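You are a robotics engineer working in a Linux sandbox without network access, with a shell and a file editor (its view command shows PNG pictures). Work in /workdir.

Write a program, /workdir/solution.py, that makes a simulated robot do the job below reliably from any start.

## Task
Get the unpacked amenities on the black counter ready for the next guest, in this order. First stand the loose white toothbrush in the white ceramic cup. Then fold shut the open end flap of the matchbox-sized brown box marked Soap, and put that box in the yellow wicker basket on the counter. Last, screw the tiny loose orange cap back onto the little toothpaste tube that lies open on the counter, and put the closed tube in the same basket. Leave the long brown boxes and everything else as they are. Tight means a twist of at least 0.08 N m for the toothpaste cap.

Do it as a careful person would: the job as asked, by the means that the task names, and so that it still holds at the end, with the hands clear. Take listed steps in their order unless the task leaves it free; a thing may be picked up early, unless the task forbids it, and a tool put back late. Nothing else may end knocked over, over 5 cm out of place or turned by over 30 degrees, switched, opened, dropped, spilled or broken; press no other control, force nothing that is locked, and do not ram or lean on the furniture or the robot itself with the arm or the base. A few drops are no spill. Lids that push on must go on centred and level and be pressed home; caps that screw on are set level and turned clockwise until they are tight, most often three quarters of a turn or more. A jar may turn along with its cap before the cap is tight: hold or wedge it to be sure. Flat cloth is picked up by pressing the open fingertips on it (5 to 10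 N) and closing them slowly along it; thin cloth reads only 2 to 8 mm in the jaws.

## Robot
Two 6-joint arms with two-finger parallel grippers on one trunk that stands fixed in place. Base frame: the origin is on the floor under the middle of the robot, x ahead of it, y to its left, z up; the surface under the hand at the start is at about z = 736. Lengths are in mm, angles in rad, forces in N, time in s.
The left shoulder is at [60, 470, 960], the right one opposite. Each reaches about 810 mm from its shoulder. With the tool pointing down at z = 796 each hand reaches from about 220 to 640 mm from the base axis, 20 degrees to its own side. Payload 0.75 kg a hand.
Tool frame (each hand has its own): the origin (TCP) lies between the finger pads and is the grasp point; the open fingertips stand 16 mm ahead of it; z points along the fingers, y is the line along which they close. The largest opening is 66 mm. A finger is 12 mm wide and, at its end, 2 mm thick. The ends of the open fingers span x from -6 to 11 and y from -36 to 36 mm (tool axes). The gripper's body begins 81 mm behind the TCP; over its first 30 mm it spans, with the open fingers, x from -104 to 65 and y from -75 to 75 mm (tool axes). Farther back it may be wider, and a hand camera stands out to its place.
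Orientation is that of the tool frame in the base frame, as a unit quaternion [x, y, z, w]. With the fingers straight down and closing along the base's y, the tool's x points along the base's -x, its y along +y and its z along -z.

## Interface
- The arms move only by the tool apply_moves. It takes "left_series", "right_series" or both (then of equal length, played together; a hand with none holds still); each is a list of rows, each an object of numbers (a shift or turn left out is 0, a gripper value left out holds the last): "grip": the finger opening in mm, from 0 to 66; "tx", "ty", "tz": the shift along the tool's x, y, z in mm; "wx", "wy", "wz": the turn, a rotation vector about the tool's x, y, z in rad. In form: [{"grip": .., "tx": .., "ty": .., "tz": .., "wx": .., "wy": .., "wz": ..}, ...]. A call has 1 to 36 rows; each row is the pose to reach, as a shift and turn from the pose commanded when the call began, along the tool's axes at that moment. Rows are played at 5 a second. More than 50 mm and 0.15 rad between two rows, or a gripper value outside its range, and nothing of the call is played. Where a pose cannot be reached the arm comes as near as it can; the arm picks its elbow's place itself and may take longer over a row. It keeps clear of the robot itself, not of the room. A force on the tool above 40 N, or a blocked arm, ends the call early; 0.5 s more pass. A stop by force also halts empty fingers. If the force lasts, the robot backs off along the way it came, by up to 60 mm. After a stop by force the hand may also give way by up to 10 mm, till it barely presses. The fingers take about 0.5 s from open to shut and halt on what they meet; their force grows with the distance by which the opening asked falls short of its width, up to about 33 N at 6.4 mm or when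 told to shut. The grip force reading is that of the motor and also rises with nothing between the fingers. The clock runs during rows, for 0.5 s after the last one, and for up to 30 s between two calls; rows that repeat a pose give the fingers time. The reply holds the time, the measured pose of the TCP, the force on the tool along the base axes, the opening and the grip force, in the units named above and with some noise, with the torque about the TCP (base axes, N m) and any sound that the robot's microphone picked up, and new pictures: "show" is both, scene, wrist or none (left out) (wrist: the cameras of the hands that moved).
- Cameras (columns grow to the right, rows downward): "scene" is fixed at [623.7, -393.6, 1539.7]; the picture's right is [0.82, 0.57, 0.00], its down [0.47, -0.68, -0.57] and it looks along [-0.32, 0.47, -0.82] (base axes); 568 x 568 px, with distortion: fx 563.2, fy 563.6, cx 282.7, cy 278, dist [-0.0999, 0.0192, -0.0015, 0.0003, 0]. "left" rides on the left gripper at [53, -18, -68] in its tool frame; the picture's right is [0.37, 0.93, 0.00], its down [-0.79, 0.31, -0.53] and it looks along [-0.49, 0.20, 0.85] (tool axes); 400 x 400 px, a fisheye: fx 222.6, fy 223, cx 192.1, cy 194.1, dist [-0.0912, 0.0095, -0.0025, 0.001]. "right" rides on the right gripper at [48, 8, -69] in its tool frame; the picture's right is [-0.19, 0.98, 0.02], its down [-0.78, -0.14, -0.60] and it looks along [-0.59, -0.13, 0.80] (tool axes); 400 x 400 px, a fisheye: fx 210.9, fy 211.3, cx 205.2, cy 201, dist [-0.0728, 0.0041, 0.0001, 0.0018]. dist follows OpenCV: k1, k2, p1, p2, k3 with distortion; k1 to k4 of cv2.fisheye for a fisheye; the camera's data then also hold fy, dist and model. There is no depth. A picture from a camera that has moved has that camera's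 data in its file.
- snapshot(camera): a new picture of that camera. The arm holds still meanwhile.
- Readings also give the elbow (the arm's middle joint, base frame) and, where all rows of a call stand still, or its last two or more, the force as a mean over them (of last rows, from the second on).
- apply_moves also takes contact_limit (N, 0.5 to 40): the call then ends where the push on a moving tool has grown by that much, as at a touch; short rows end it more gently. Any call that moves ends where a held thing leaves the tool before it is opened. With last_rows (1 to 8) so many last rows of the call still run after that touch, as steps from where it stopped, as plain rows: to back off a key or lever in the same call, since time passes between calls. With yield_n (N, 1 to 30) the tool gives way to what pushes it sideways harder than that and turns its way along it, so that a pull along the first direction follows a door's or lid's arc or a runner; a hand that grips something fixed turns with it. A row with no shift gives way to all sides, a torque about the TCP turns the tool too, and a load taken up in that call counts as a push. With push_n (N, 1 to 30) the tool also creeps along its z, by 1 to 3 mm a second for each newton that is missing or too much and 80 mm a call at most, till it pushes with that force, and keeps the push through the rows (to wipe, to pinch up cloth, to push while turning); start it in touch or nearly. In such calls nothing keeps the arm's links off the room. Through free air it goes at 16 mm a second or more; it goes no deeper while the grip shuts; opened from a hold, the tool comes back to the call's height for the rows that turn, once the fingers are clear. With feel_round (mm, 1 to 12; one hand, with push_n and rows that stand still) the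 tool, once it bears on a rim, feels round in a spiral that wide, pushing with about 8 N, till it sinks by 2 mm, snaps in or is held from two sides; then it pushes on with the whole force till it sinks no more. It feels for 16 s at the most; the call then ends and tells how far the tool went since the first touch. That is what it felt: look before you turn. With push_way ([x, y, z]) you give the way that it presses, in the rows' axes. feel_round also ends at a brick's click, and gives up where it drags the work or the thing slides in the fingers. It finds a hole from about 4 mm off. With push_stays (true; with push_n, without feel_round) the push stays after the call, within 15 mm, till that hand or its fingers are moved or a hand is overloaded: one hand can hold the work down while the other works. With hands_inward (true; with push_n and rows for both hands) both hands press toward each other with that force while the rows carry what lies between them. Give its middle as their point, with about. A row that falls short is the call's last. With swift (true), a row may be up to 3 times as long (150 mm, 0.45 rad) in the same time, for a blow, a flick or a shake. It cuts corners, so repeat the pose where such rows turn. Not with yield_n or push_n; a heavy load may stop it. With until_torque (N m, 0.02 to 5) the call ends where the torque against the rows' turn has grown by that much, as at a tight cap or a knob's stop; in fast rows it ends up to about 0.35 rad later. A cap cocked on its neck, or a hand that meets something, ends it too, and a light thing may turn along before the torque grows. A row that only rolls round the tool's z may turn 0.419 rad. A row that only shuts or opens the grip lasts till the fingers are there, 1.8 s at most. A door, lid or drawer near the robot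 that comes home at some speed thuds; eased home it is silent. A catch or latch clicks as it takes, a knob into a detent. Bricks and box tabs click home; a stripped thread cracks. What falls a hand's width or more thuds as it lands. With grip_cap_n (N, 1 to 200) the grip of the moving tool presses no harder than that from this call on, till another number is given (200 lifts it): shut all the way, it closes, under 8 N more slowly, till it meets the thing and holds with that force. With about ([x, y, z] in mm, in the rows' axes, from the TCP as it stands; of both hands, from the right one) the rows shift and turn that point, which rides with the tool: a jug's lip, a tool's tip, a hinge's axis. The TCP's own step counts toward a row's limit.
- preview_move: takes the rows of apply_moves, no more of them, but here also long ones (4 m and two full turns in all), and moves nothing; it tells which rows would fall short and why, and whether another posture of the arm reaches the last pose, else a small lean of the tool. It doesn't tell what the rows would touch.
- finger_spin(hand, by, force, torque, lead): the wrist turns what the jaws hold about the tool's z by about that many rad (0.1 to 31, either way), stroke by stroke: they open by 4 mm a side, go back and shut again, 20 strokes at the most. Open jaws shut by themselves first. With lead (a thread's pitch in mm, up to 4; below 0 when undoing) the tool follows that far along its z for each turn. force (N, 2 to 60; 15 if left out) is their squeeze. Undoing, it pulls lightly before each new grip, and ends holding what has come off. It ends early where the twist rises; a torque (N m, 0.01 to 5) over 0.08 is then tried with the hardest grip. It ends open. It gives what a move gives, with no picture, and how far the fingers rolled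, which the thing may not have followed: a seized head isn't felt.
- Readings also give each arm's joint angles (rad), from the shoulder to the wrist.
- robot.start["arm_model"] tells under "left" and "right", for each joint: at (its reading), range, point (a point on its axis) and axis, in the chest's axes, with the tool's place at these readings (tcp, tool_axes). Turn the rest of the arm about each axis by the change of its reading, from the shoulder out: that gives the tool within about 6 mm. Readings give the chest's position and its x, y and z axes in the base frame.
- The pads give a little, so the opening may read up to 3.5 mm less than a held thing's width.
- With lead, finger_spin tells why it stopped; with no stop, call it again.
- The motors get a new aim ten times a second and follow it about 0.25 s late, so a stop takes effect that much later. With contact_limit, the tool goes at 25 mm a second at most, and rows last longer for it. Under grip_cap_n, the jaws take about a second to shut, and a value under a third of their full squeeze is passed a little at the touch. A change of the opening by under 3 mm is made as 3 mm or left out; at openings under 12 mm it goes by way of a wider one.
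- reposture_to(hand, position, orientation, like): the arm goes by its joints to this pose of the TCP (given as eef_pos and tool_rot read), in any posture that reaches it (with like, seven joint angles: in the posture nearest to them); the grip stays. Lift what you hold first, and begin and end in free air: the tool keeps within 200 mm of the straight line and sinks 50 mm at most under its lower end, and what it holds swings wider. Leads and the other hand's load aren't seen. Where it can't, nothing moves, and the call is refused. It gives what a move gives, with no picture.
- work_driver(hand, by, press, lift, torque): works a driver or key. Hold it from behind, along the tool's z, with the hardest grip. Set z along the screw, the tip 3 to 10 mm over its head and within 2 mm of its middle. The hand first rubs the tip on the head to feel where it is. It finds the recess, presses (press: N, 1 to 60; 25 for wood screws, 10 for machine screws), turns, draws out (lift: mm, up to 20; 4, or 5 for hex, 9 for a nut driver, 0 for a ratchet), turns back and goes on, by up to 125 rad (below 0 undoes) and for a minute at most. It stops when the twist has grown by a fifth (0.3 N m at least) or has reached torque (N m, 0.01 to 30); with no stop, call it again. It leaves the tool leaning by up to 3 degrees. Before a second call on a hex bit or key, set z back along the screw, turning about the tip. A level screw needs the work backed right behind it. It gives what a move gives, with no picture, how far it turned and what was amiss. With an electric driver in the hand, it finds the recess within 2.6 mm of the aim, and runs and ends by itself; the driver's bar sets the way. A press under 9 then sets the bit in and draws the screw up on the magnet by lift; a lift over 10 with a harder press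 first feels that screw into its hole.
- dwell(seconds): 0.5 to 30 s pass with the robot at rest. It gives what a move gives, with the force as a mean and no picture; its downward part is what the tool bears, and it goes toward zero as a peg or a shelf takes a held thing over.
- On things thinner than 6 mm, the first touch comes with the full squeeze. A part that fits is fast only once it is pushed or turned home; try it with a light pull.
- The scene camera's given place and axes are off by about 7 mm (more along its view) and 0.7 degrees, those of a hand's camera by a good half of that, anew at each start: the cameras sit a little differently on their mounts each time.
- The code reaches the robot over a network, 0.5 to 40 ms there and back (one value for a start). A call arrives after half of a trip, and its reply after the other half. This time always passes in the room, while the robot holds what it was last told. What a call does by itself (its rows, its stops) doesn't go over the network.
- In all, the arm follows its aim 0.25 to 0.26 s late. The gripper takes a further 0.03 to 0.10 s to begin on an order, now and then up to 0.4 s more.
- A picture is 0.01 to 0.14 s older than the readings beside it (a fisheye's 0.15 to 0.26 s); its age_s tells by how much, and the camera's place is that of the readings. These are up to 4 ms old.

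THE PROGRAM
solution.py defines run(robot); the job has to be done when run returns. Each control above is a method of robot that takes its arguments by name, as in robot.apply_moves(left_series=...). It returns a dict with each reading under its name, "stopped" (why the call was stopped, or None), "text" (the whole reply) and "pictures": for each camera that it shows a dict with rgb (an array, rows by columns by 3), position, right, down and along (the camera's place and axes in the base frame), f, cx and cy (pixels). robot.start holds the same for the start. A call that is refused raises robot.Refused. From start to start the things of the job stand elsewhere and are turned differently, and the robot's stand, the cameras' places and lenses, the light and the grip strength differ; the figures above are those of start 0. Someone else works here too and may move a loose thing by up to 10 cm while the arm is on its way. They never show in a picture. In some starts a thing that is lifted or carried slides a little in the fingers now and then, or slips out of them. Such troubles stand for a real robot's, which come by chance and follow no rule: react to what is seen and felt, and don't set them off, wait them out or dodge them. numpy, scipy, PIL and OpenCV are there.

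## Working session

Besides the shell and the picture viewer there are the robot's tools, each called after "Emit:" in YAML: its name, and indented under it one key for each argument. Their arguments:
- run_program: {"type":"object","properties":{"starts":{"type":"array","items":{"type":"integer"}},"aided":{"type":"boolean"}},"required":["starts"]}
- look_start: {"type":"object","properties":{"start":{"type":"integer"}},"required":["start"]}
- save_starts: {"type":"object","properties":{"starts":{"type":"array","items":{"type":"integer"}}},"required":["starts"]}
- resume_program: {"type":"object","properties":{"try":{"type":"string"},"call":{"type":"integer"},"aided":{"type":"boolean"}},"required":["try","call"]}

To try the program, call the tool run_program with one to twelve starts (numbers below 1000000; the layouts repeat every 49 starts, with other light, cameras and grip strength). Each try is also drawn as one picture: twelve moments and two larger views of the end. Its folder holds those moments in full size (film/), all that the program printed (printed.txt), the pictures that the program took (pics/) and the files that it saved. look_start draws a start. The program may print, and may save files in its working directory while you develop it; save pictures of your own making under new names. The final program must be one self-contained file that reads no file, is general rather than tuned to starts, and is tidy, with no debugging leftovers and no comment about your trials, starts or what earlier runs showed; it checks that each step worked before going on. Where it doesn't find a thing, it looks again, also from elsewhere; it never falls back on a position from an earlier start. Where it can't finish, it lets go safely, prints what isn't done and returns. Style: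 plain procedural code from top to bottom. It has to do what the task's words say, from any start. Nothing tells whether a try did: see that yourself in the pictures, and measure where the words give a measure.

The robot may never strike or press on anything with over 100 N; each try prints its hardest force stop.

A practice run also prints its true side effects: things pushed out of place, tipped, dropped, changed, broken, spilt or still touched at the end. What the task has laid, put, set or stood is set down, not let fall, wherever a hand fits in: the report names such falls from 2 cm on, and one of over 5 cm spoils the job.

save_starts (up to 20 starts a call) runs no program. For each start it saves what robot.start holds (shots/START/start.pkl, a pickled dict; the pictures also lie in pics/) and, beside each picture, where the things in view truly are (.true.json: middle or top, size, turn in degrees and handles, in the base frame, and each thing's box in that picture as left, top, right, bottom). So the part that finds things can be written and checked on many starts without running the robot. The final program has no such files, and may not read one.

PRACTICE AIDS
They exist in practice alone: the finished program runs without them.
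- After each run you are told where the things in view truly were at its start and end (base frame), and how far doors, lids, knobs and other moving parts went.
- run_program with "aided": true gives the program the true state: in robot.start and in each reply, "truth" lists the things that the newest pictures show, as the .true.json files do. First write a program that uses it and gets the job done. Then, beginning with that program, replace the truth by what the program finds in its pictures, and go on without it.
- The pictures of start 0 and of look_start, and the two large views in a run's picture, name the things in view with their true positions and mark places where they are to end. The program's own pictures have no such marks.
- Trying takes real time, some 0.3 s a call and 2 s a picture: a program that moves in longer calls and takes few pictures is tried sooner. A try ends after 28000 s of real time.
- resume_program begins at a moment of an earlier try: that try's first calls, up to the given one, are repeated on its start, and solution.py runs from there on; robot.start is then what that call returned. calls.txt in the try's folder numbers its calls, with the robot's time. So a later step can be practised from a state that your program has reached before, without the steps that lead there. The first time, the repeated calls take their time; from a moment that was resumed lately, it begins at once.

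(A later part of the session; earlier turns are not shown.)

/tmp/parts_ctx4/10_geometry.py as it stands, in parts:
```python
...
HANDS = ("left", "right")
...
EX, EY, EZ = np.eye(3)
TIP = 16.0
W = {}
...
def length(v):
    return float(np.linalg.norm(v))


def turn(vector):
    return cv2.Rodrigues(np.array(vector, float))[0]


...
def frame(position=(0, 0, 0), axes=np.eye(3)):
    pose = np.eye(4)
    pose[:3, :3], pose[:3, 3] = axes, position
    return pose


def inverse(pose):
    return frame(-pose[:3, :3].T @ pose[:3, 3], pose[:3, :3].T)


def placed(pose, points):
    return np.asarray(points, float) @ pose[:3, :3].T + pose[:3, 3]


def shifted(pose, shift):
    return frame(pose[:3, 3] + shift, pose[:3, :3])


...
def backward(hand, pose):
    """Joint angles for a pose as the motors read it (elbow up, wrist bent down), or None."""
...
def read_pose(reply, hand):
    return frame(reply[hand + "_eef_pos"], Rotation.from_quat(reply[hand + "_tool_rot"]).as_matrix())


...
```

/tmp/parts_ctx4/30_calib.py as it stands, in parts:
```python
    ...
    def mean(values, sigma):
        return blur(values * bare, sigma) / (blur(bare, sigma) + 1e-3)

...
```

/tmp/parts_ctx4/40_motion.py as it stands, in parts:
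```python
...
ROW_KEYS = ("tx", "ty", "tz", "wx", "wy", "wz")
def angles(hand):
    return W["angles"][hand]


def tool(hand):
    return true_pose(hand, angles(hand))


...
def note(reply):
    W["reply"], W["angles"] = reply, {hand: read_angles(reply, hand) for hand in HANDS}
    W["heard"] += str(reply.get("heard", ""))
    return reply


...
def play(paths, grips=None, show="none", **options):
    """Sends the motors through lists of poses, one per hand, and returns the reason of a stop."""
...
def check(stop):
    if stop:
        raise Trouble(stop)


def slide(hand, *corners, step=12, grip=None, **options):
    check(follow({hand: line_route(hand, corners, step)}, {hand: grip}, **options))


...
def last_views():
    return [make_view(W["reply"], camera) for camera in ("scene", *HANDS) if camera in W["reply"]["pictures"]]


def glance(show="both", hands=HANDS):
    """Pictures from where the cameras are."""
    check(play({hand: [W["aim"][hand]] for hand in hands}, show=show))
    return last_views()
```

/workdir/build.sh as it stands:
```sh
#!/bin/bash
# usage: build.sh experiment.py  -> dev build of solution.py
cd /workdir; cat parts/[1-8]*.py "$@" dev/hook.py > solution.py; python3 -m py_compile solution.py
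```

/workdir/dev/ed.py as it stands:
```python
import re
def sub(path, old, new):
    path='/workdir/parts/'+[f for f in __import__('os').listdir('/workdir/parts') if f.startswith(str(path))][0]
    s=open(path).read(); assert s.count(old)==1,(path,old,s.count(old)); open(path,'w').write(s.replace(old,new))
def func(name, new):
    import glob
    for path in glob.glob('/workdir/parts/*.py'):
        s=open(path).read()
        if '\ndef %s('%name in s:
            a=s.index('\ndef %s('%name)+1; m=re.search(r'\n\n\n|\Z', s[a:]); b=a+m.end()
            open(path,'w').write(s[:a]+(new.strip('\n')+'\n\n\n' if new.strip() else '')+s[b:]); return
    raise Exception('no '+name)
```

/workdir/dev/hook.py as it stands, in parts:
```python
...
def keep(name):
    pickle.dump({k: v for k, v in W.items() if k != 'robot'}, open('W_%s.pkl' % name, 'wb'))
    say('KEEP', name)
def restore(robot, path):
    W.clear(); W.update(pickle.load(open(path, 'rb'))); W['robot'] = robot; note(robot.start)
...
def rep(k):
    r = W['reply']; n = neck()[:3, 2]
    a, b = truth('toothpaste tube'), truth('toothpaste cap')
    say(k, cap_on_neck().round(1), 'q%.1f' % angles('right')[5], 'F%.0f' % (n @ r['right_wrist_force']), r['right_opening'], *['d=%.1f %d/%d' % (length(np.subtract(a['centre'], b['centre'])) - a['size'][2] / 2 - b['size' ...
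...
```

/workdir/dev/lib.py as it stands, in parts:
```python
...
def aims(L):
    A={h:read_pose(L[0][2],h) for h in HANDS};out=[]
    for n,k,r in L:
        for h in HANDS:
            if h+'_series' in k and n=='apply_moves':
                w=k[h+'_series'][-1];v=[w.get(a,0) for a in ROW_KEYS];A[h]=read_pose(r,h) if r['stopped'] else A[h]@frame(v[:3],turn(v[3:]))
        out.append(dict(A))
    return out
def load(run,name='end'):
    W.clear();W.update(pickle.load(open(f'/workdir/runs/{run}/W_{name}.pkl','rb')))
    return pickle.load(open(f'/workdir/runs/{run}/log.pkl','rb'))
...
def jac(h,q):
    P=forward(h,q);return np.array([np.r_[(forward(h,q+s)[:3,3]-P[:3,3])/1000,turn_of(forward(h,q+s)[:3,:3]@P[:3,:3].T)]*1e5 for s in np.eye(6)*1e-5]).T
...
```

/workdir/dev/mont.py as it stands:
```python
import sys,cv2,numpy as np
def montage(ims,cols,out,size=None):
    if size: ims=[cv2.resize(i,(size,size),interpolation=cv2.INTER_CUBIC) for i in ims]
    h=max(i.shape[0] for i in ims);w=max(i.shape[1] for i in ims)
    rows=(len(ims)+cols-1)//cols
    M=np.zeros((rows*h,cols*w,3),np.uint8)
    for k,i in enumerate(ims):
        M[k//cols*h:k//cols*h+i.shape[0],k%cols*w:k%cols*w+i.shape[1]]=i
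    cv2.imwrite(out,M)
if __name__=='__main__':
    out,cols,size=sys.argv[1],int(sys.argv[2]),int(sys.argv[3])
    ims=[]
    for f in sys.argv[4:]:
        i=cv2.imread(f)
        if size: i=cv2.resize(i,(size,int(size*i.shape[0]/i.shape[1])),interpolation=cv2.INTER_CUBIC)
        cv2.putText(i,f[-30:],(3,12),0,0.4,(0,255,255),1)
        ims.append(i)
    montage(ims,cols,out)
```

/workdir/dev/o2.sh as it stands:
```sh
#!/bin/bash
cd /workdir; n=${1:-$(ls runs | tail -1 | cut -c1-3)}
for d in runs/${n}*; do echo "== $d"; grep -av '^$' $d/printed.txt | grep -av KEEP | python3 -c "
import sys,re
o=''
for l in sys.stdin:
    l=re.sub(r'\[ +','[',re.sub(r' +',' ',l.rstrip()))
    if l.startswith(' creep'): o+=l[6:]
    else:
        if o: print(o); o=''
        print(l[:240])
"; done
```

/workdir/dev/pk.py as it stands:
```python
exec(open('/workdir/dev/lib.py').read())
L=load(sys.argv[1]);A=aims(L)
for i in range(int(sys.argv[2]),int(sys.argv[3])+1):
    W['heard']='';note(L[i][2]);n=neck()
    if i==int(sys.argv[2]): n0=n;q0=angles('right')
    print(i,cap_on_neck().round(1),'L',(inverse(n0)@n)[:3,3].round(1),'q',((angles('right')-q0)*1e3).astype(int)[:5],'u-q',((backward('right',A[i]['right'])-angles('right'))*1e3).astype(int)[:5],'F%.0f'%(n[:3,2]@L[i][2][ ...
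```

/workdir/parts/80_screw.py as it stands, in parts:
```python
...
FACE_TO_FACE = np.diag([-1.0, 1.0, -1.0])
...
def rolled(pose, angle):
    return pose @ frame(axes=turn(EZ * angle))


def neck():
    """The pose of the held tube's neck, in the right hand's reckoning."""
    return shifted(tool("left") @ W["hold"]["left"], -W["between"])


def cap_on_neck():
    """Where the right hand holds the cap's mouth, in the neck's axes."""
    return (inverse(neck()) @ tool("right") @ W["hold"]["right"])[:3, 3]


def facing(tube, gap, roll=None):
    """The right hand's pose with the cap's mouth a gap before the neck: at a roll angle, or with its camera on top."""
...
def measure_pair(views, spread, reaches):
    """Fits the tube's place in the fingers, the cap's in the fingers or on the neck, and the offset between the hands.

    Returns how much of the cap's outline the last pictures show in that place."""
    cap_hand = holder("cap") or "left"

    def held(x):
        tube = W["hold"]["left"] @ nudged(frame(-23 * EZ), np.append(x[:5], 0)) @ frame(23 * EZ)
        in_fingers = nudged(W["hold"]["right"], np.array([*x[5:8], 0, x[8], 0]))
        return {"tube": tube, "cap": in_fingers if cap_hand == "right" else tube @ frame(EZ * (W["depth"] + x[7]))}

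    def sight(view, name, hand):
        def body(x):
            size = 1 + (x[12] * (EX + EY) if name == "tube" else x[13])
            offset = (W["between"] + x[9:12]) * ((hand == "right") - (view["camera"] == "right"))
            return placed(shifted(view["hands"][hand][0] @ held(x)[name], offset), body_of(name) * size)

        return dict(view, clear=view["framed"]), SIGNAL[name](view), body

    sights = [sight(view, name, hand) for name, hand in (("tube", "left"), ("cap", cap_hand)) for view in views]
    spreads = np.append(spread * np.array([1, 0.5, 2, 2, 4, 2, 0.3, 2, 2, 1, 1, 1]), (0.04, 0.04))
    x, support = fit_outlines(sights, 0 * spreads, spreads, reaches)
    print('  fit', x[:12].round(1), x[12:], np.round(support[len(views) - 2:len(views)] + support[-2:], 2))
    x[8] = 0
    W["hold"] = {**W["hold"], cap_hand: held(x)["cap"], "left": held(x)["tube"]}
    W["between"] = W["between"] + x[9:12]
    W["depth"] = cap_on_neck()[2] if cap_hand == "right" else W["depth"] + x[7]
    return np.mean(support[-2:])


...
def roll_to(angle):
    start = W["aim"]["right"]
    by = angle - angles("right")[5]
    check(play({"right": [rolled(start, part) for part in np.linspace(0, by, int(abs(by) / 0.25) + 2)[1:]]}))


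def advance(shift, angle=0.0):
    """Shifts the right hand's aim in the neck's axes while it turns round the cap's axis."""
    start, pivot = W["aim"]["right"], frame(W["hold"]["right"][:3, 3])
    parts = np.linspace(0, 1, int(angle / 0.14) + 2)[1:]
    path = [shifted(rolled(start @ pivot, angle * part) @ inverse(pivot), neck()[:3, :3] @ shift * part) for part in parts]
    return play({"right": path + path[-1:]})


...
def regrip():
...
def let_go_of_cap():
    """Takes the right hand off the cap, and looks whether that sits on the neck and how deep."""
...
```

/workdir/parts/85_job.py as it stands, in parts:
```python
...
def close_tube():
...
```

View /tmp/a.png

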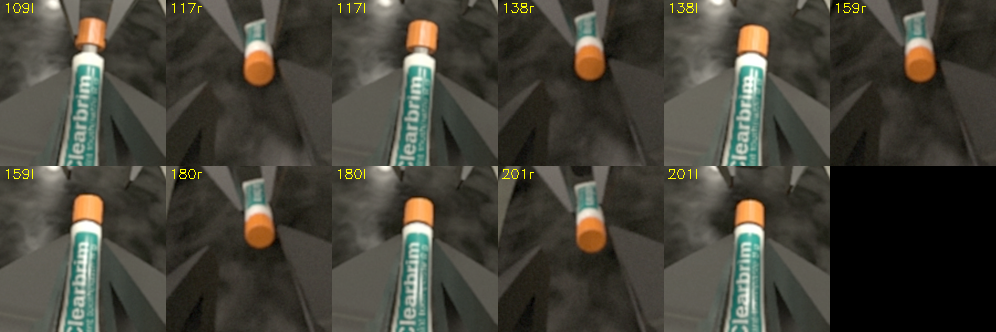

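```bash
cd /workdir && cat >> dev/hook.py <<'EOF'
def resume_at(robot, run, name):
    restore(robot, '/workdir/runs/%s/W_%s.pkl' % (run, name))
    L = pickle.load(open('/workdir/runs/%s/log.pkl' % run, 'rb'))
    A = {h: read_pose(L[0][2], h) for h in HANDS}
    for n, k, r in L:
        if r['time_s'] > robot.start['time_s'] + 0.2: break
        for h in HANDS:
            if h + '_series' in k:
                v = [k[h + '_series'][-1].get(a, 0) for a in ROW_KEYS]; A[h] = read_pose(r, h) if r['stopped'] else A[h] @ frame(v[:3], turn(v[3:]))
    W['aim'] = A
EOF
cat > exp/e30.py <<'EOF'
def sweep(tag, a, b, step=0.1):
    T = []; pivot = frame(W["hold"]["right"][:3, 3])
    for k in range(int(abs(b - a) / step)):
        p = rolled(W['aim']['right'] @ pivot, np.sign(b - a) * step) @ inverse(pivot)
        play({'right': [p]})
        T.append(-read_pose(W["reply"], "right")[:3, 2] @ W["reply"]["right_wrist_torque"])
    print(tag, '%.3f' % np.mean(T), *(100 * np.array(T)).round().astype(int))
def run(robot):
    resume_at(robot, '039_start12', 's4')
    measure_pair(glance('wrist'), 3, (8, 4, 2, 1)); rep('start')
    roll_to(-2.85); sweep('empty +', -2.85, 1); sweep('empty -', 1, -2.85)
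    regrip(); sweep('tight +', -2.85, 1); sweep('undo -', 1, -1.5); sweep('again +', -1.5, 2.5)
    let_go_of_cap(); rep('off %.1f' % W['depth'])
EOF
./build.sh exp/e30.py
```

```text
(no output)
```

Emit:
resume_program:
  try: "039_start12"
  call: 159
  aided: true

```text
start 12: the program ran to its end; ended at 482 s after 190 calls; force stops 0; side effects: toothpaste is still touched; picture: runs/040_start12/film.png
truly, at the start (base frame, mm): toothbrush middle [467.0, -112.0, 747.0], turned 100.0 degrees; toothbrush cup top [627.0, -225.0, 747.0], turned -84.0 degrees; right end flap middle [386.0, 103.0, 763.0], turned to 141.7 degrees (shut 0.0, open 165.0); soap box middle [379.0, 134.0, 749.0], turned -78.0 degrees; counter basket middle [595.0, 19.0, 776.0], turned -92.0 degrees; toothpaste tube middle [404.0, -79.0, 747.0], turned 3.0 degrees; toothpaste cap middle [375.0, -114.0, 746.0], turned -49.0 degrees; shampoo bottle cap middle [650.0, 212.0, 809.0], turned -83.0 degrees; toothbrush cup middle [627.0, -225.0, 791.0], turned -84.0 degrees; body wash bottle cap middle [649.0, 275.0, 809.0], turned -22.0 degrees; lotion bottle cap middle [633.0, 324.0, 809.0], turned -80.0 degrees; small shampoo bottle middle [650.0, 212.0, 777.0], turned -83.0 degrees; small body wash bottle middle [649.0, 275.0, 777.0], turned -22.0 degrees; small lotion bottle middle [633.0, 324.0, 777.0], turned -80.0 degrees
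truly, at the end (base frame, mm): toothbrush middle [609.0, -238.0, 822.0], turned -146.0 degrees; toothbrush cup top [627.0, -225.0, 747.0], turned -84.0 degrees; right end flap middle [597.0, 18.0, 755.0], turned to -0.0 degrees (shut 0.0, open 165.0); soap box middle [615.0, 36.0, 756.0], turned -136.0 degrees; counter basket middle [595.0, 19.0, 776.0], turned -92.0 degrees; toothpaste tube middle [359.0, 65.0, 841.0], turned 2.0 degrees; toothpaste cap middle [360.0, 33.0, 842.0], turned 2.0 degrees; shampoo bottle cap middle [650.0, 212.0, 809.0], turned -83.0 degrees; small shampoo bottle middle [650.0, 212.0, 777.0], turned -83.0 degrees; toothbrush cup middle [627.0, -225.0, 791.0], turned -84.0 degrees; body wash bottle cap middle [649.0, 275.0, 809.0], turned -22.0 degrees; small body wash bottle middle [649.0, 275.0, 777.0], turned -22.0 degrees; lotion bottle cap middle [633.0, 324.0, 809.0], turned -80.0 degrees; small lotion bottle middle [633.0, 324.0, 777.0], turned -80.0 degrees; left end flap middle [713.0, -140.0, 746.0], turned to -0.0 degrees (shut 0.0, open 165.0); comb box middle [708.0, -236.0, 746.0], turned 87.0 degrees
truly, parts that move: right end flap turns from 0 (shut) to 165 (open) degrees: 141.7 at the start, -0 to 141.7 on the way, -0 at the end; spray bottle trigger turns from 0 (shut) to 20 (open) degrees: -0 at the start, -0 to -0 on the way, -0 at the end; left end flap turns from 0 (shut) to 165 (open) degrees: -0 at the start, -0 to -0 on the way, -0 at the end
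```

```bash
cd /workdir && dev/o2.sh
```

```text
== runs/040_start12
 fit [-0.4 -0.5 0.7 0.9 -6.8 0. -0. -1.1 -0. 0.1 0.3 1.2] [0. 0.07] [0.7 0.51 0.77 0.68]
[1 t=334] start [-3.5 -3. 13.3] q0.7 F-12 25.5 d=-6.4 72/72
empty + 0.032 5 6 11 9 11 12 3 -2 0 3 12 10 1 0 -4 14 1 1 8 -4 14 -3 -5 -7 -5 -1 9 8 -6 9 -4 4 2 -4 -7 12 11 -1
empty - -0.020 6 -6 3 -4 -7 6 8 4 2 7 5 1 -7 -7 -8 10 -9 -1 0 -2 -9 -4 -8 -5 -9 -5 -6 -4 -9 6 4 -12 -11 9 -2 -10 5 -10
 [99] {'stopped': 'stopped in row 1 (right hand): the held thing left the tool; the commanded pose is now the measured one', 'stopped in row 1 (right hand)': 'the held thing left the tool; the commanded pose is now the measured one'}
tight + 0.066 5 4 6 6 4 20 16 24 17 16 10 -6 2 -8 8 2 6 0 1 12 -5 6 9 -1 7 3 10 4 -4 11 13 4 11 10 13 9 -5 13
undo - -0.012 -6 -2 -11 -9 1 3 4 -7 -6 8 1 -5 -9 7 1 -1 -9 -1 -13 3 4 3 0 6 7
again + 0.039 -6 4 1 5 10 -1 8 4 7 10 -5 -5 10 1 -2 1 3 9 -5 11 -1 9 -2 13 2 -3 -5 2 13 2 1 13 -3 15 16 7 5 10 1 2
 fit [1.9 0.1 -1.5 -1.3 6.4 0. -0. 0.2 -0. 0.2 0.8 0.7] [-0.02 -0.01] [0.72 0.51 0.78 0.95]
[190 t=482] off -6.6 [-4.1 -3.6 12. ] q0.7 F-6 26.0 d=-6.0 89/89
```

```bash
cd /workdir && cat > exp/e31.py <<'EOF'
def tw(): return -read_pose(W["reply"], "right")[:3, 2] @ W["reply"]["right_wrist_torque"]
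def test(tag, limits, by=0.42):
    out = []; pivot = frame(W["hold"]["right"][:3, 3])
    for limit in limits:
        q, t0 = angles('right')[5], tw()
        P = [rolled(W['aim']['right'] @ pivot, a) @ inverse(pivot) for a in np.linspace(0, by, 7)[1:]]
        s = play({'right': P}, until_torque=limit)
        out.append('%.2f:%s q%.2f T%.2f>%.2f' % (limit, 'STOP' if s else '-', angles('right')[5] - q, t0, tw()))
    print(tag, *out, sep='\n  ')
def run(robot):
    resume_at(robot, '039_start12', 's4')
    for _ in range(3): measure_pair(glance('wrist'), 3, (8, 4, 2, 1))
    rep('start')
    roll_to(-2.85); test('empty', [0.02] * 4)
    regrip(); rep('gripped'); test('tight', [0.02, 0.04, 0.06, 0.08, 0.1, 0.15] * 2)
    rep('after')
    r = note(robot.finger_spin(hand='right', by=1.5, force=60, torque=0.1, lead=0.1)); print(r['text'][:400])
EOF
./build.sh exp/e31.py
```

```text
(no output)
```

Emit:
resume_program:
  try: "039_start12"
  call: 138
  aided: true

```text
start 12: the program ran to its end; ended at 348 s after 26 calls; force stops 0; side effects: toothpaste is still touched; toothpaste/cap is still touched; picture: runs/041_start12/film.png
truly, at the start (base frame, mm): toothbrush middle [467.0, -112.0, 747.0], turned 100.0 degrees; toothbrush cup top [627.0, -225.0, 747.0], turned -84.0 degrees; right end flap middle [386.0, 103.0, 763.0], turned to 141.7 degrees (shut 0.0, open 165.0); soap box middle [379.0, 134.0, 749.0], turned -78.0 degrees; counter basket middle [595.0, 19.0, 776.0], turned -92.0 degrees; toothpaste tube middle [404.0, -79.0, 747.0], turned 3.0 degrees; toothpaste cap middle [375.0, -114.0, 746.0], turned -49.0 degrees; shampoo bottle cap middle [650.0, 212.0, 809.0], turned -83.0 degrees; toothbrush cup middle [627.0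, -225.0, 791.0], turned -84.0 degrees; body wash bottle cap middle [649.0, 275.0, 809.0], turned -22.0 degrees; lotion bottle cap middle [633.0, 324.0, 809.0], turned -80.0 degrees; small shampoo bottle middle [650.0, 212.0, 777.0], turned -83.0 degrees; small body wash bottle middle [649.0, 275.0, 777.0], turned -22.0 degrees; small lotion bottle middle [633.0, 324.0, 777.0], turned -80.0 degrees
truly, at the end (base frame, mm): toothbrush middle [609.0, -238.0, 822.0], turned -146.0 degrees; toothbrush cup top [627.0, -225.0, 747.0], turned -84.0 degrees; right end flap middle [597.0, 18.0, 755.0], turned to -0.0 degrees (shut 0.0, open 165.0); soap box middle [615.0, 36.0, 756.0], turned -136.0 degrees; counter basket middle [595.0, 19.0, 776.0], turned -92.0 degrees; toothpaste tube middle [352.0, 60.0, 839.0], turned 0.0 degrees; toothpaste cap middle [352.0, 30.0, 852.0], turned 109.0 degrees; shampoo bottle cap middle [650.0, 212.0, 809.0], turned -83.0 degrees; small shampoo bottle middle [650.0, 212.0, 777.0], turned -83.0 degrees; body wash bottle cap middle [649.0, 275.0, 809.0], turned -22.0 degrees; toothbrush cup middle [627.0, -225.0, 791.0], turned -84.0 degrees; small body wash bottle middle [649.0, 275.0, 777.0], turned -22.0 degrees; lotion bottle cap middle [633.0, 324.0, 809.0], turned -80.0 degrees; small lotion bottle middle [633.0, 324.0, 777.0], turned -80.0 degrees; left end flap middle [713.0, -140.0, 746.0], turned to -0.0 degrees (shut 0.0, open 165.0); comb box middle [708.0, -236.0, 746.0], turned 87.0 degrees
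truly, parts that move: right end flap turns from 0 (shut) to 165 (open) degrees: 141.7 at the start, -0 to 141.7 on the way, -0 at the end; spray bottle trigger turns from 0 (shut) to 20 (open) degrees: -0 at the start, -0 to -0 on the way, -0 at the end; left end flap turns from 0 (shut) to 165 (open) degrees: -0 at the start, -0 to -0 on the way, -0 at the end
```

```bash
cd /workdir && dev/o2.sh
```

```text
== runs/041_start12
 fit [-0.6 -0.8 0.9 0.5 -10.5 -0. -0. -2.3 0. -0.4 6.4 -3.3] [-0. 0.12] [0.77 0.59 0.68 0.56]
 fit [-0.2 0. -0. -0. -0.4 -0. -0. -0.2 0. -0.6 3.7 -3.2] [-0.02 0.11] [0.77 0.69 0.67 0.44]
 fit [-0.1 -0.1 -0.1 -0.4 -0.4 -0. 0. -0.1 -0. -0.2 1.1 -1. ] [-0.03 0.1 ] [0.77 0.7 0.63 0.52]
[3 t=301] start [0.7 -4.7 1.4] q0.8 F-7 25.5 d=-5.7 67/67
empty
 0.02:- q0.40 T-0.06>0.11
 0.02:- q0.42 T0.11>-0.01
 0.02:- q0.42 T-0.01>-0.04
 0.02:- q0.42 T-0.04>0.00
[13 t=322] gripped [0.2 0.1 -8.6] q-2.8 F7 0.0
tight
 0.02:- q0.41 T-0.05>0.04
 0.04:- q0.43 T0.04>0.10
 0.06:- q0.42 T0.10>0.12
 0.08:- q0.41 T0.12>-0.04
 0.10:- q0.42 T-0.04>-0.08
 0.15:- q0.41 T-0.08>0.04
 0.02:- q0.41 T0.04>0.11
 0.04:- q0.42 T0.11>0.13
 0.06:- q0.41 T0.13>0.10
 0.08:- q0.42 T0.10>0.04
 0.10:- q0.42 T0.04>0.10
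 0.15:- q0.42 T0.10>-0.05
[25 t=346] after [1.5 1.7 -11. ] q2.2 F1 0.0
 [26] {'stopped': 'the jaws are shut, and hold nothing'}
time_s: 348.3
left_eef_pos: [339.6, 61.2, 838.3]
left_tool_rot: [0.603, -0.602, 0.361, 0.38]
left_wrist_force: [-5.9, 6.3, 3.0]
left_mean force: [-6.86, 6.74, 2.55]
left_wrist_torque: [0.29, -0.13, 0.08]
left_opening: 12.0
left_grasp_force: 21.9
left_joint angles: [0.682, 0.555, 0.0, 2.035, 1.883, 0.838, 0.618]
left_elbow: [222.0, 338.8, 1184.1]
right_eef_pos: [359.0, 8.7, 862.0]
right_tool_rot: [
```

```bash
cd /workdir && grep -a ' fit' runs/039_start12/printed.txt | cut -c1-150; grep -a KEEP runs/039*/printed.txt | sed 's/runs.//;s/.printed.txt//;s/ t=[0-9]*//' | tr '\n' ' '; python3 - <<'EOF'
exec(open('/workdir/dev/ed.py').read())
sub(80,'''np.append(spread * np.array([1, 0.5, 2, 2, 4, 2, 0.3, 2, 2, 1, 1, 1]), (0.04, 0.04))''','''np.append(spread * np.array([1, 0.5, 2, 2, 4, 2, 0.3, 2, 2] + [1 if cap_hand == "right" else 0.01] * 3), (0.04, 0.04))''')
EOF
cat > exp/e31.py <<'EOF'
def tw(): return -read_pose(W["reply"], "right")[:3, 2] @ W["reply"]["right_wrist_torque"]
def test(tag, limits, by=0.42):
    out = []; pivot = frame(W["hold"]["right"][:3, 3])
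    for limit in limits:
        q, t0 = angles('right')[5], tw()
        P = [rolled(W['aim']['right'] @ pivot, a) @ inverse(pivot) for a in np.linspace(0, by, 7)[1:]]
        s = play({'right': P}, until_torque=limit)
        out.append('%.2f:%s q%.2f T%.2f>%.2f' % (limit, 'STOP' if s else '-', angles('right')[5] - q, t0, tw()))
    print(tag, *out, sep='\n  ')
def run(robot):
    resume_at(robot, '039_start12', 's3')
    global stroke
    old, n = stroke, []
    def stroke():
        n.append(1); keep('g%d' % len(n))
        if len(n) < 4: return old() * 0
        rep('gripped'); test('tight', [0.02, 0.04, 0.06, 0.08, 0.1, 0.15] * 2)
        rep('after')
        r = note(robot.finger_spin(hand='right', by=1.5, force=60, torque=0.1, lead=0.1))
        raise Exception('end')
    close_tube()
EOF
./build.sh exp/e31.py
```

```text
No close fit of the brush
  fit [ 1.6  0.1 -2.9  1.6  0.6  0.8  0.2 -1.9  0.5 -0.3  0.8 -1.8] [0.   0.01] [0.98 0.97 0.93 0.93]
  fit [ 0.  -0.1  0.1 -0.   0.2 -0.6  0.1  1.   0.5  0.2 -0.8  0.9] [-0.01  0.  ] [0.98 0.96 0.92 0.93]
  fit [ 0.1  0.   0.1  0.1  0.1 -0.2 -0.3  0.   0.6  0.  -0.3 -0. ] [-0.01  0.01] [0.98 0.81 0.87 0.78]
  fit [-0.  -0.  -0.  -0.  -0.1 -0.   0.   0.1  0.5 -0.1 -0.   0.1] [-0.01  0.  ] [0.98 0.97 0.82 0.93]
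  fit [-0.1 -0.2 -0.  -0.1  0.8 -0.   0.   0.   0.   0.  -0.  -0. ] [-0.01  0.  ] [0.89 0.66]
  fit [ 0.1  0.3 -0.4 -0.1  0.4 -0.  -0.  -0.2  0.  -0.   0.3  0.2] [-0.  0.] [0.88 0.61 0.79 0.96]
  fit [ 0.1  0.  -0.   0.1  3.2  0.  -0.  -1.4  0.   0.  -0.1 -0.2] [-0.01 -0.02] [0.85 0.61 0.75 0.96]
  fit [ 0.2  0.  -0.3 -0.4  4.5  0.  -0.  -0.6 -0.   0.1  0.4  0.2] [-0.  0.] [0.81 0.61 0.71 0.96]
  fit [-0.1 -0.  -0.6 -0.9  4.5 -0.   0.  -0.7 -0.  -0.1 -0.2  0.2] [-0.01  0.04] [0.76 0.55 0.85 0.76]
  fit [ 0.4 -0.1  0.1 -0.7  3.7  0.   0.   0.3  0.  -0.1 -0.3  0.1] [-0.02  0.03] [0.74 0.58 0.85 0.76]
039_start10:[12] KEEP s0 039_start10:[36] KEEP s1 039_start10:[60] KEEP s2 039_start10:[68] KEEP s3 039_start10:[240] KEEP s4 039_start10:[249] KEEP s5 039_start10:[249] KEEP end 039_start12:[12] KEEP s0 039_start12:[32] KEEP s1 039_start12:[56] KEEP s2 039_start12:[65] KEEP s3 039_start12:[204] KEEP s4 039_start12:[213] KEEP s5 039_start12:[213] KEEP end 039_start16:[12] KEEP s0 039_start16:[37] KEEP s1 039_start16:[62] KEEP s2 039_start16:[72] KEEP s3 039_start16:[184] KEEP s4 039_start16:[196] KEEP s5 039_start16:[196] KEEP end 039_start5:[12] KEEP s0 039_start5:[33] KEEP s1 039_start5:[57] KEEP s2 039_start5:[65] KEEP s3 039_start5:[157] KEEP s4 039_start5:[166] KEEP s5 039_start5:[166] KEEP end 
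```

Emit:
resume_program:
  try: "039_start12"
  call: 65
  aided: true

```text
start 12: the program ran to its end; ended at 379 s after 103 calls; force stops 0; side effects: toothpaste is still touched; picture: runs/042_start12/film.png
truly, at the start (base frame, mm): toothbrush middle [467.0, -112.0, 747.0], turned 100.0 degrees; toothbrush cup top [627.0, -225.0, 747.0], turned -84.0 degrees; right end flap middle [386.0, 103.0, 763.0], turned to 141.7 degrees (shut 0.0, open 165.0); soap box middle [379.0, 134.0, 749.0], turned -78.0 degrees; counter basket middle [595.0, 19.0, 776.0], turned -92.0 degrees; toothpaste tube middle [404.0, -79.0, 747.0], turned 3.0 degrees; toothpaste cap middle [375.0, -114.0, 746.0], turned -49.0 degrees; shampoo bottle cap middle [650.0, 212.0, 809.0], turned -83.0 degrees; toothbrush cup middle [627.0, -225.0, 791.0], turned -84.0 degrees; body wash bottle cap middle [649.0, 275.0, 809.0], turned -22.0 degrees; lotion bottle cap middle [633.0, 324.0, 809.0], turned -80.0 degrees; small shampoo bottle middle [650.0, 212.0, 777.0], turned -83.0 degrees; small body wash bottle middle [649.0, 275.0, 777.0], turned -22.0 degrees; small lotion bottle middle [633.0, 324.0, 777.0], turned -80.0 degrees
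truly, at the end (base frame, mm): toothbrush middle [609.0, -238.0, 822.0], turned -146.0 degrees; toothbrush cup top [627.0, -225.0, 747.0], turned -84.0 degrees; right end flap middle [597.0, 18.0, 755.0], turned to -0.0 degrees (shut 0.0, open 165.0); soap box middle [615.0, 36.0, 756.0], turned -136.0 degrees; counter basket middle [595.0, 19.0, 776.0], turned -92.0 degrees; toothpaste tube middle [353.0, 61.0, 840.0], turned -1.0 degrees; toothpaste cap middle [354.0, 32.0, 852.0], turned 5.0 degrees; shampoo bottle cap middle [650.0, 212.0, 809.0], turned -83.0 degrees; small shampoo bottle middle [650.0, 212.0, 777.0], turned -83.0 degrees; body wash bottle cap middle [649.0, 275.0, 809.0], turned -22.0 degrees; small body wash bottle middle [649.0, 275.0, 777.0], turned -22.0 degrees; toothbrush cup middle [627.0, -225.0, 791.0], turned -84.0 degrees; lotion bottle cap middle [633.0, 324.0, 809.0], turned -80.0 degrees; small lotion bottle middle [633.0, 324.0, 777.0], turned -80.0 degrees; left end flap middle [713.0, -140.0, 746.0], turned to -0.0 degrees (shut 0.0, open 165.0)
truly, parts that move: right end flap turns from 0 (shut) to 165 (open) degrees: 141.7 at the start, -0 to 141.7 on the way, -0 at the end; spray bottle trigger turns from 0 (shut) to 20 (open) degrees: -0 at the start, -0 to -0 on the way, -0 at the end; left end flap turns from 0 (shut) to 165 (open) degrees: -0 at the start, -0 to -0 on the way, -0 at the end; right end flap turns from 0 (shut) to 165 (open) degrees: -0 at the start, -0 to -0 on the way, -0 at the end; right end flap turns from 0 (shut) to 165 (open) degrees: -0 at the start, -0 to -0 on the way, -0 at the end
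```

```bash
cd /workdir && dev/o2.sh | grep -v '^ fit'; grep -a KEEP runs/042*/printed.txt; python3 dev/pk.py 039_start12 139 156
```

```text
== runs/042_start12
[41 t=249] pushed (0, 0) [-0.6 0.5 -3.4] q0.9 F11 10.4
[42 t=250] seen [-0.8 0.3 -3.3] q0.9 F13 10.4 d=-3.1 63/64
 T [9 2 -4 12]
[50 t=262] off -3.1 [-4.4 -3.2 14.3] q0.8 F-10 26.5 d=-4.0 65/65
 T [2 16 16 14 -1 -5 -1 4 -2 -1 -1 9]
[71 t=296] off -4.5 [-2.3 -3. 15. ] q0.8 F-10 25.5 d=-4.8 69/69
 T [11 10 21 20 21]
[85 t=319] off -5.2 [3.9 0.1 14.4] q0.7 F-7 26.5 d=-5.7 69/69
[90 t=329] gripped [0.2 -0.2 -5. ] q-2.8 F15 10.4
 [91] {'stopped': 'stopped in row 3 (right hand): the torque grew by the amount asked; the commanded pose is now the measured one', 'stopped in row 3 (right hand)': 'the torque grew by the amount asked; the commanded pose is now the measure
tight
 0.02:STOP q0.14 T-0.04>-0.12
 0.04:- q0.41 T-0.12>0.19
 0.06:- q0.42 T0.19>0.10
 0.08:- q0.42 T0.10>0.23
 0.10:- q0.41 T0.23>0.24
 0.15:- q0.43 T0.24>0.14
 0.02:- q0.42 T0.14>0.12
 0.04:- q0.41 T0.12>0.21
 0.06:- q0.42 T0.21>0.18
 0.08:- q0.42 T0.18>0.01
 0.10:- q0.42 T0.01>0.07
 0.15:- q0.41 T0.07>0.19
[102 t=356] after [-1.2 0.5 -4.1] q1.9 F-0 10.4
 [103] {'stopped': 'the twist at the wrist rose to the torque asked for', 'fingers rolled': 1.1, 'strokes': 2}
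Traceback (most recent call last):
 File "solution.py", line 1613, in run
 _run(Spy(robot))
 ~~~~^^^^^^^^^^^^
 File "solution.py", line 1580, in run
 close_tube()
 ~~~~~~~~~~^^
 File "solution.py", line 1516, in close_tube
 screw_tight()
 ~~~~~~~~~~~^^
 File "solution.py", line 1449, in screw_tight
 before, twist = W["depth"], stroke()
 ~~~~~~^^
 File "solution.py", line 1579, in stroke
 raise Exception('end')
Exception: end
[42 t=250] KEEP g1
[55 t=272] KEEP g2
[76 t=306] KEEP g3
[90 t=329] KEEP g4
[103 t=379] KEEP end
139 [-8.8 -3.  15. ] L [0. 0. 0.] q [0 0 0 0 0] u-q [  0 -25   4   2   0] F-9
140 [-9.  -0.5  5.9] L [-0.1 -0.   0. ] q [  6  37 -16  88  40] u-q [ 1 18 -4  8 10] F9
141 [-7.3 -0.6 -0.7] L [-0.1 -0.   0. ] q [ 15  55 -39  88  38] u-q [ 2 15 -1  9  0] F11
142 [-5.5 -0.3 -3.6] L [-0.1 -0.   0. ] q [ 19  65 -50  88  35] u-q [ 4 15 -2 14 -1] F11
143 [-5.3 -0.7 -4.8] L [-0.1  0.2 -0.1] q [ 23  65 -51  99  28] u-q [ 0 15 -2  4  5] F8
144 [-5.4 -0.5 -5.2] L [-0.1  0.1  0. ] q [ 22  67 -56  93  30] u-q [ 0 13  0  7  3] F11
145 [-5.3 -0.4 -5.3] L [-0.1 -0.3  0.3] q [ 20  69 -58  85  31] u-q [ 0 14  0 11  3] F10
146 [-5.3  0.1 -5.5] L [-0.1 -0.3  0.3] q [ 19  71 -58  92  33] u-q [ 0 13  0  4  2] F7
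147 [-4.9 -0.1 -5.2] L [-0.2 -0.   0.2] q [ 17  74 -58  95  37] u-q [ 1 12  0  2  0] F7
148 [-4.8 -0.5 -5.4] L [-0.2  0.2  0.1] q [ 17  76 -58  95  38] u-q [ 1 11  0  5  0] F4
149 [-4.7 -0.3 -5.4] L [-0.3  0.5  0.1] q [ 17  76 -58  95  38] u-q [ 1 11  2  9  1] F5
150 [-4.8 -0.5 -5.7] L [-0.3  0.6  0.1] q [ 18  77 -57  96  39] u-q [ 2  9  4 12  0] F3
151 [-5.6 -0.3 -6.1] L [-0.2  0.8 -0.3] q [ 21  77 -56 108  39] u-q [0 8 5 2 0] F1
152 [-4.5 -1.3 -5.9] L [-0.2  1.2 -0.6] q [ 23  77 -54 108  37] u-q [0 7 5 3 0] F1
153 [-3.6 -2.5 -6.1] L [-0.3  1.3 -0.8] q [ 25  77 -54 106  37] u-q [-1  5  5  5 -1] F4
154 [-3.5 -2.2 -6.2] L [ 0.2  0.4 -0.7] q [ 26  77 -53 109  39] u-q [-1  3  2  0 -5] F1
155 [-3.2 -0.8 -6.6] L [ 0.3 -0.7 -0. ] q [ 25  77 -53 107  37] u-q [-1  3  2  0 -3] F4
156 [-2.4 -2.  -6.5] L [ 0.2 -0.4 -0. ] q [ 25  77 -53 100  37] u-q [-1  3  2  6 -3] F5
```

```bash
cd /workdir && cat > dev/pk2.py <<'EOF'
# pk2.py run a b : like pk, but with holds fitted at the last two-camera glance before a
exec(open('/workdir/dev/lib.py').read())
L=load(sys.argv[1]);A=aims(L);a,b=int(sys.argv[2]),int(sys.argv[3])
g=max(i for i in range(a+1) if len(L[i][2]['pictures'])==2)
W['hold']['right']=frame((1.3,0,TIP+1.8),FACE_TO_FACE);W['held']={'left':'tube','right':'cap'};W['heard']='';note(L[g][2])
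measure_pair(last_views(),3,(8,5,3,2,1))
for i in range(a,b+1):
    note(L[i][2]);n=neck()
    if i==a: n0=n;q0=angles('right');print((n[:3,:3].T@(jac('right',q0)[:3]+np.cross(jac('right',q0)[3:].T,tool('right')[:3,2]*.018).T)).round(2))
    print(i,cap_on_neck().round(1),'L',(inverse(n0)@n)[:3,3].round(1),'q',((angles('right')-q0)*1e3).astype(int)[:5],'u-q',((backward('right',A[i]['right'])-angles('right'))*1e3).astype(int)[:5])
EOF
python3 dev/pk2.py 039_start10 115 149
```

```text
  fit [-0.1 -0.3  0.5 -0.2 -1.8  0.2  0.2 -0.4  1.4 -0.4 -0.6  0.3] [-0.05 -0.01] [0.96 0.96 0.78 0.93]
[[-0.14  0.5   0.4  -0.1  -0.15 -0.  ]
 [-0.48 -0.07 -0.23  0.1  -0.15 -0.  ]
 [-0.25 -0.2   0.04  0.    0.    0.  ]]
115 [-1.3  0.8 28.6] L [0. 0. 0.] q [0 0 0 0 0] u-q [-2 -1 -1  0 -3]
116 [-0.9 -0.7 13.5] L [0. 0. 0.] q [ 26  34 -37  16 -22] u-q [ 0 16 -9 -2 -1]
117 [ 0.3 -1.8  5.6] L [0. 0. 0.] q [ 39  54 -56  30 -29] u-q [ -3  15 -13 -11   0]
118 [-0.1 -0.4  3.6] L [0. 0. 0.] q [ 39  61 -68  19 -31] u-q [-3 13 -8 -4  1]
119 [ 0.  -0.5  3.6] L [0. 0. 0.] q [ 39  61 -70  12 -31] u-q [-2 15 -9  3  0]
120 [ 0.3 -0.   2.6] L [0. 0. 0.] q [ 39  64 -73  12 -33] u-q [ -2  15 -10   3   1]
121 [0.5 0.5 2.2] L [0. 0. 0.] q [ 39  66 -76  12 -33] u-q [  0  15 -10   3   0]
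122 [1.2 1.2 0.9] L [0. 0. 0.] q [ 40  71 -80  16 -35] u-q [ 1 11 -9  1  0]
123 [0.3 1.7 0.5] L [ 0.3  0.1 -0.3] q [ 40  73 -84  16 -35] u-q [ 5  9 -6  3 -2]
124 [0.1 1.3 0.4] L [ 0.8  0.5 -0.6] q [ 41  75 -84  21 -35] u-q [ 8  8 -5  3 -4]
125 [-1.1  0.5  0.4] L [ 1.1  0.5 -1. ] q [ 43  74 -83  24 -34] u-q [ 9  9 -6  3 -7]
126 [-1.2  0.2  0.3] L [ 1.2  0.6 -1.2] q [ 44  74 -83  25 -34] u-q [ 9  9 -5  2 -7]
127 [ 0.1  0.8 27.8] L [ 1.7 -1.  -0.5] q [  1   3  -4 -22  -6] u-q [ -2 -23   4   5   1]
128 [ 0.1  0.8 27.8] L [ 1.7 -1.  -0.5] q [  1   3  -4 -22  -6] u-q [ -2 -23   4   5   1]
129 [ 0.9  0.7 12.5] L [ 1.7 -1.  -0.5] q [ 25  44 -37  30 -17] u-q [ 1 12 -3  7 -2]
130 [ 2.  -0.1  5.1] L [ 1.7 -1.  -0.5] q [ 35  64 -56  38 -22] u-q [ 2  9 -3  8 -4]
131 [ 1.  -0.5  4.5] L [ 1.7 -1.  -0.5] q [ 38  64 -58  38 -24] u-q [ 2 10 -5  8 -4]
132 [ 0.6 -1.   3.5] L [ 1.7 -1.  -0.5] q [ 41  65 -60  40 -26] u-q [ 1 12 -6  7 -3]
133 [ 0.3 -0.8  3.1] L [ 1.7 -1.  -0.5] q [ 41  66 -62  40 -26] u-q [ 2 14 -8  7 -4]
134 [0.2 0.1 1.4] L [ 1.7 -1.  -0.5] q [ 42  71 -69  42 -27] u-q [ 1 12 -4  6 -3]
135 [ 0.5 -0.   1.1] L [ 1.7 -1.  -0.5] q [ 42  72 -69  42 -28] u-q [ 2 13 -5  9 -3]
136 [ 0.9 -0.2  0.3] L [ 1.8 -0.9 -0.7] q [ 44  75 -71  44 -29] u-q [ 3 13 -5 10 -3]
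137 [0.8 0.  0.4] L [ 1.7 -0.1 -1.1] q [ 44  76 -73  47 -31] u-q [ 5 14 -5  8 -3]
138 [0.7 0.1 0.5] L [ 1.7 -0.1 -1.1] q [ 44  76 -73  47 -31] u-q [ 5 14 -5  8 -3]
139 [ 0.5 -0.9 26.4] L [ 1.7 -0.2 -1.1] q [ 6  8  0  4 -7] u-q [ -6 -25  10   4   8]
140 [ 0.5 -0.9 26.4] L [ 1.7 -0.2 -1.1] q [ 6  8  0  4 -7] u-q [ -6 -25  10   4   8]
141 [-0.8 -0.  12.2] L [ 1.8 -0.2 -1. ] q [ 27  44 -41  28 -19] u-q [ 0 12 -5  3  0]
142 [0.3 0.5 4.8] L [ 1.8 -0.2 -1. ] q [ 36  66 -64  35 -24] u-q [ 1  8 -3  4 -1]
143 [-0.4  0.   4. ] L [ 1.8 -0.2 -1. ] q [ 39  65 -65  35 -28] u-q [ 1 10 -4  5  0]
144 [-0.8 -0.7  3. ] L [ 1.8 -0.2 -1. ] q [ 42  66 -66  40 -28] u-q [ 0 11 -6  0 -1]
145 [-0.1 -0.1  2.3] L [ 1.8 -0.3 -1. ] q [ 41  70 -69  40 -28] u-q [ 0 11 -7  0 -1]
146 [-0.9 -0.7  1.3] L [ 1.8 -0.3 -1. ] q [ 43  71 -72  40 -28] u-q [ 0 11 -7  0 -3]
147 [-2.4  0.2  0.4] L [ 1.8 -0.3 -1. ] q [ 44  73 -79  37 -29] u-q [ 0 13 -5  3 -3]
148 [-2.3  0.4  0.5] L [ 1.8 -0.3 -1.1] q [ 44  74 -79  38 -29] u-q [ 1 16 -5  7 -2]
149 [-1.6  0.7  0.3] L [ 2.8 -0.1 -2.1] q [ 44  79 -80  47 -29] u-q [ 2 15 -4  3 -1]
```

```bash
cd /workdir && cat > exp/e32.py <<'EOF'
def steer(aside, ahead):
    start, axes = W["aim"]["right"], neck()[:3, :3]
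    wrist = frame(placed(start, -200 * EZ))
    swing = frame(axes=turn(np.cross(start[:3, 2], axes @ (*aside, 0)) / 218))
    check(play({"right": [shifted(wrist @ swing @ inverse(wrist) @ start, -axes[:, 2] * ahead)] * 2}))
def trial(kind, gate, gain):
    last = None
    for n in range(40):
        off = cap_on_neck() - 8 * EZ
        if off[2] < 0.3 and last is not None:
            t = (last[2] - 0.3) / (last[2] - off[2]); return length((last + t * (off - last))[:2]), n
        last = off
        ahead = 1.0 if off[2] > 3 else 0.6 * (length(off[:2]) < gate)
        if kind == 'w': steer(-gain * np.clip(off[:2], -2, 2), ahead)
        else: advance(-gain * np.clip(off, -2, 2) * (1, 1, 0) - EZ * ahead)
    return 9, n
def run(robot):
    resume_at(robot, '039_start10', 's4')
    W['hold']['right'] = frame((1.3, 0, TIP + 1.8), FACE_TO_FACE); W['held'] = {'left': 'tube', 'right': 'cap'}
    measure_pair(glance('wrist'), 3, (8, 5, 3, 2, 1)); roll = angles('right')[5]; R = {}
    for k in range(8):
        for v in (('c', 9, 0.7), ('c', 0.5, 0.7), ('w', 9, 0.7), ('w', 0.45, 0.7), ('w', 0.45, 1.0)):
            for gap in (28, 20, 13): slide("right", facing(neck(), gap, roll), step=4)
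            R.setdefault(v, []).append(trial(*v))
    for v, r in R.items(): print(v, np.array(r)[:, 0].round(1), np.array(r)[:, 1].astype(int))
EOF
./build.sh exp/e32.py
```

```text
(no output)
```

Emit:
resume_program:
  try: "039_start10"
  call: 115

```text
start 10: the program ran to its end; ended at 937 s after 570 calls; force stops 0; side effects: toothpaste is still touched; toothpaste/cap is still touched; toothpaste does not stay where it was left; picture: runs/043_start10/film.png
truly, at the start (base frame, mm): toothbrush middle [471.0, -219.0, 744.0], turned 151.0 degrees; toothbrush cup top [631.0, -248.0, 744.0], turned -71.0 degrees; right end flap middle [391.0, 88.0, 762.0], turned to 150.7 degrees (shut 0.0, open 165.0); soap box middle [399.0, 118.0, 746.0], turned -105.0 degrees; counter basket middle [570.0, -8.0, 773.0], turned 19.0 degrees; toothpaste tube middle [414.0, -90.0, 744.0], turned 1.0 degrees; toothpaste cap middle [378.0, -111.0, 743.0], turned -105.0 degrees; shampoo bottle cap middle [666.0, 182.0, 806.0], turned -59.0 degrees; body wash bottle cap middle [663.0, 251.0, 806.0], turned -126.0 degrees; small shampoo bottle middle [666.0, 182.0, 774.0], turned -59.0 degrees; small body wash bottle middle [663.0, 251.0, 774.0], turned -126.0 degrees
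truly, at the end (base frame, mm): toothbrush middle [638.0, -234.0, 824.0], turned 58.0 degrees; toothbrush cup top [631.0, -248.0, 744.0], turned -71.0 degrees; right end flap middle [521.0, -40.0, 752.0], turned to -0.0 degrees (shut 0.0, open 165.0); soap box middle [539.0, -22.0, 753.0], turned -136.0 degrees; counter basket middle [569.0, -9.0, 773.0], turned 18.0 degrees; toothpaste tube middle [350.0, 52.0, 844.0], turned 1.0 degrees; toothpaste cap middle [349.0, 13.0, 862.0], turned 141.0 degrees; shampoo bottle cap middle [666.0, 182.0, 806.0], turned -59.0 degrees; small shampoo bottle middle [666.0, 182.0, 774.0], turned -59.0 degrees; body wash bottle cap middle [663.0, 251.0, 806.0], turned -126.0 degrees; small body wash bottle middle [663.0, 251.0, 774.0], turned -126.0 degrees; toothbrush cup middle [631.0, -248.0, 788.0], turned -71.0 degrees; lotion bottle cap middle [670.0, 326.0, 806.0], turned -65.0 degrees; small lotion bottle middle [670.0, 326.0, 774.0], turned -65.0 degrees
truly, parts that move: right end flap turns from 0 (shut) to 165 (open) degrees: 150.7 at the start, -0 to 150.7 on the way, -0 at the end; right end flap turns from 0 (shut) to 165 (open) degrees: 150.7 at the start, 150.7 to 150.7 on the way, 150.7 at the end; right end flap turns from 0 (shut) to 165 (open) degrees: -0 at the start, -0 to -0 on the way, -0 at the end; spray bottle trigger turns from 0 (shut) to 20 (open) degrees: -0 at the start, -0 to -0 on the way, -0 at the end; right end flap turns from 0 (shut) to 165 (open) degrees: -0 at the start, -0 to -0 on the way, -0 at the end
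```

```bash
cd /workdir && dev/o2.sh
```

```text
== runs/043_start10
 fit [-0.3 -0.7 0.3 -0.2 -1.9 0.7 0.2 -1. 0.6 -0.5 0.2 -0.3] [-0.05 -0.01] [0.95 0.96 0.83 0.93]
('c', 9, 0.7) [0.6 0.9 0.2 0.4 0.4 0.3 0.2 0.2] [5 7 7 7 6 7 9 5]
('c', 0.5, 0.7) [0.5 0.9 1.5 1.2 0.4 9. 0.5 1.4] [10 9 10 11 7 39 8 5]
('w', 9, 0.7) [0.5 0.8 0.7 0. 0.6 0.2 0.2 0.2] [6 8 8 7 6 8 8 6]
('w', 0.45, 0.7) [0.1 1.7 0.6 0.9 0.3 0.2 0.6 1.2] [9 12 16 11 7 12 18 26]
('w', 0.45, 1.0) [0.7 0.5 0.6 0.4 0.4 0.4 0.9 0.4] [12 27 24 9 13 21 9 13]
```

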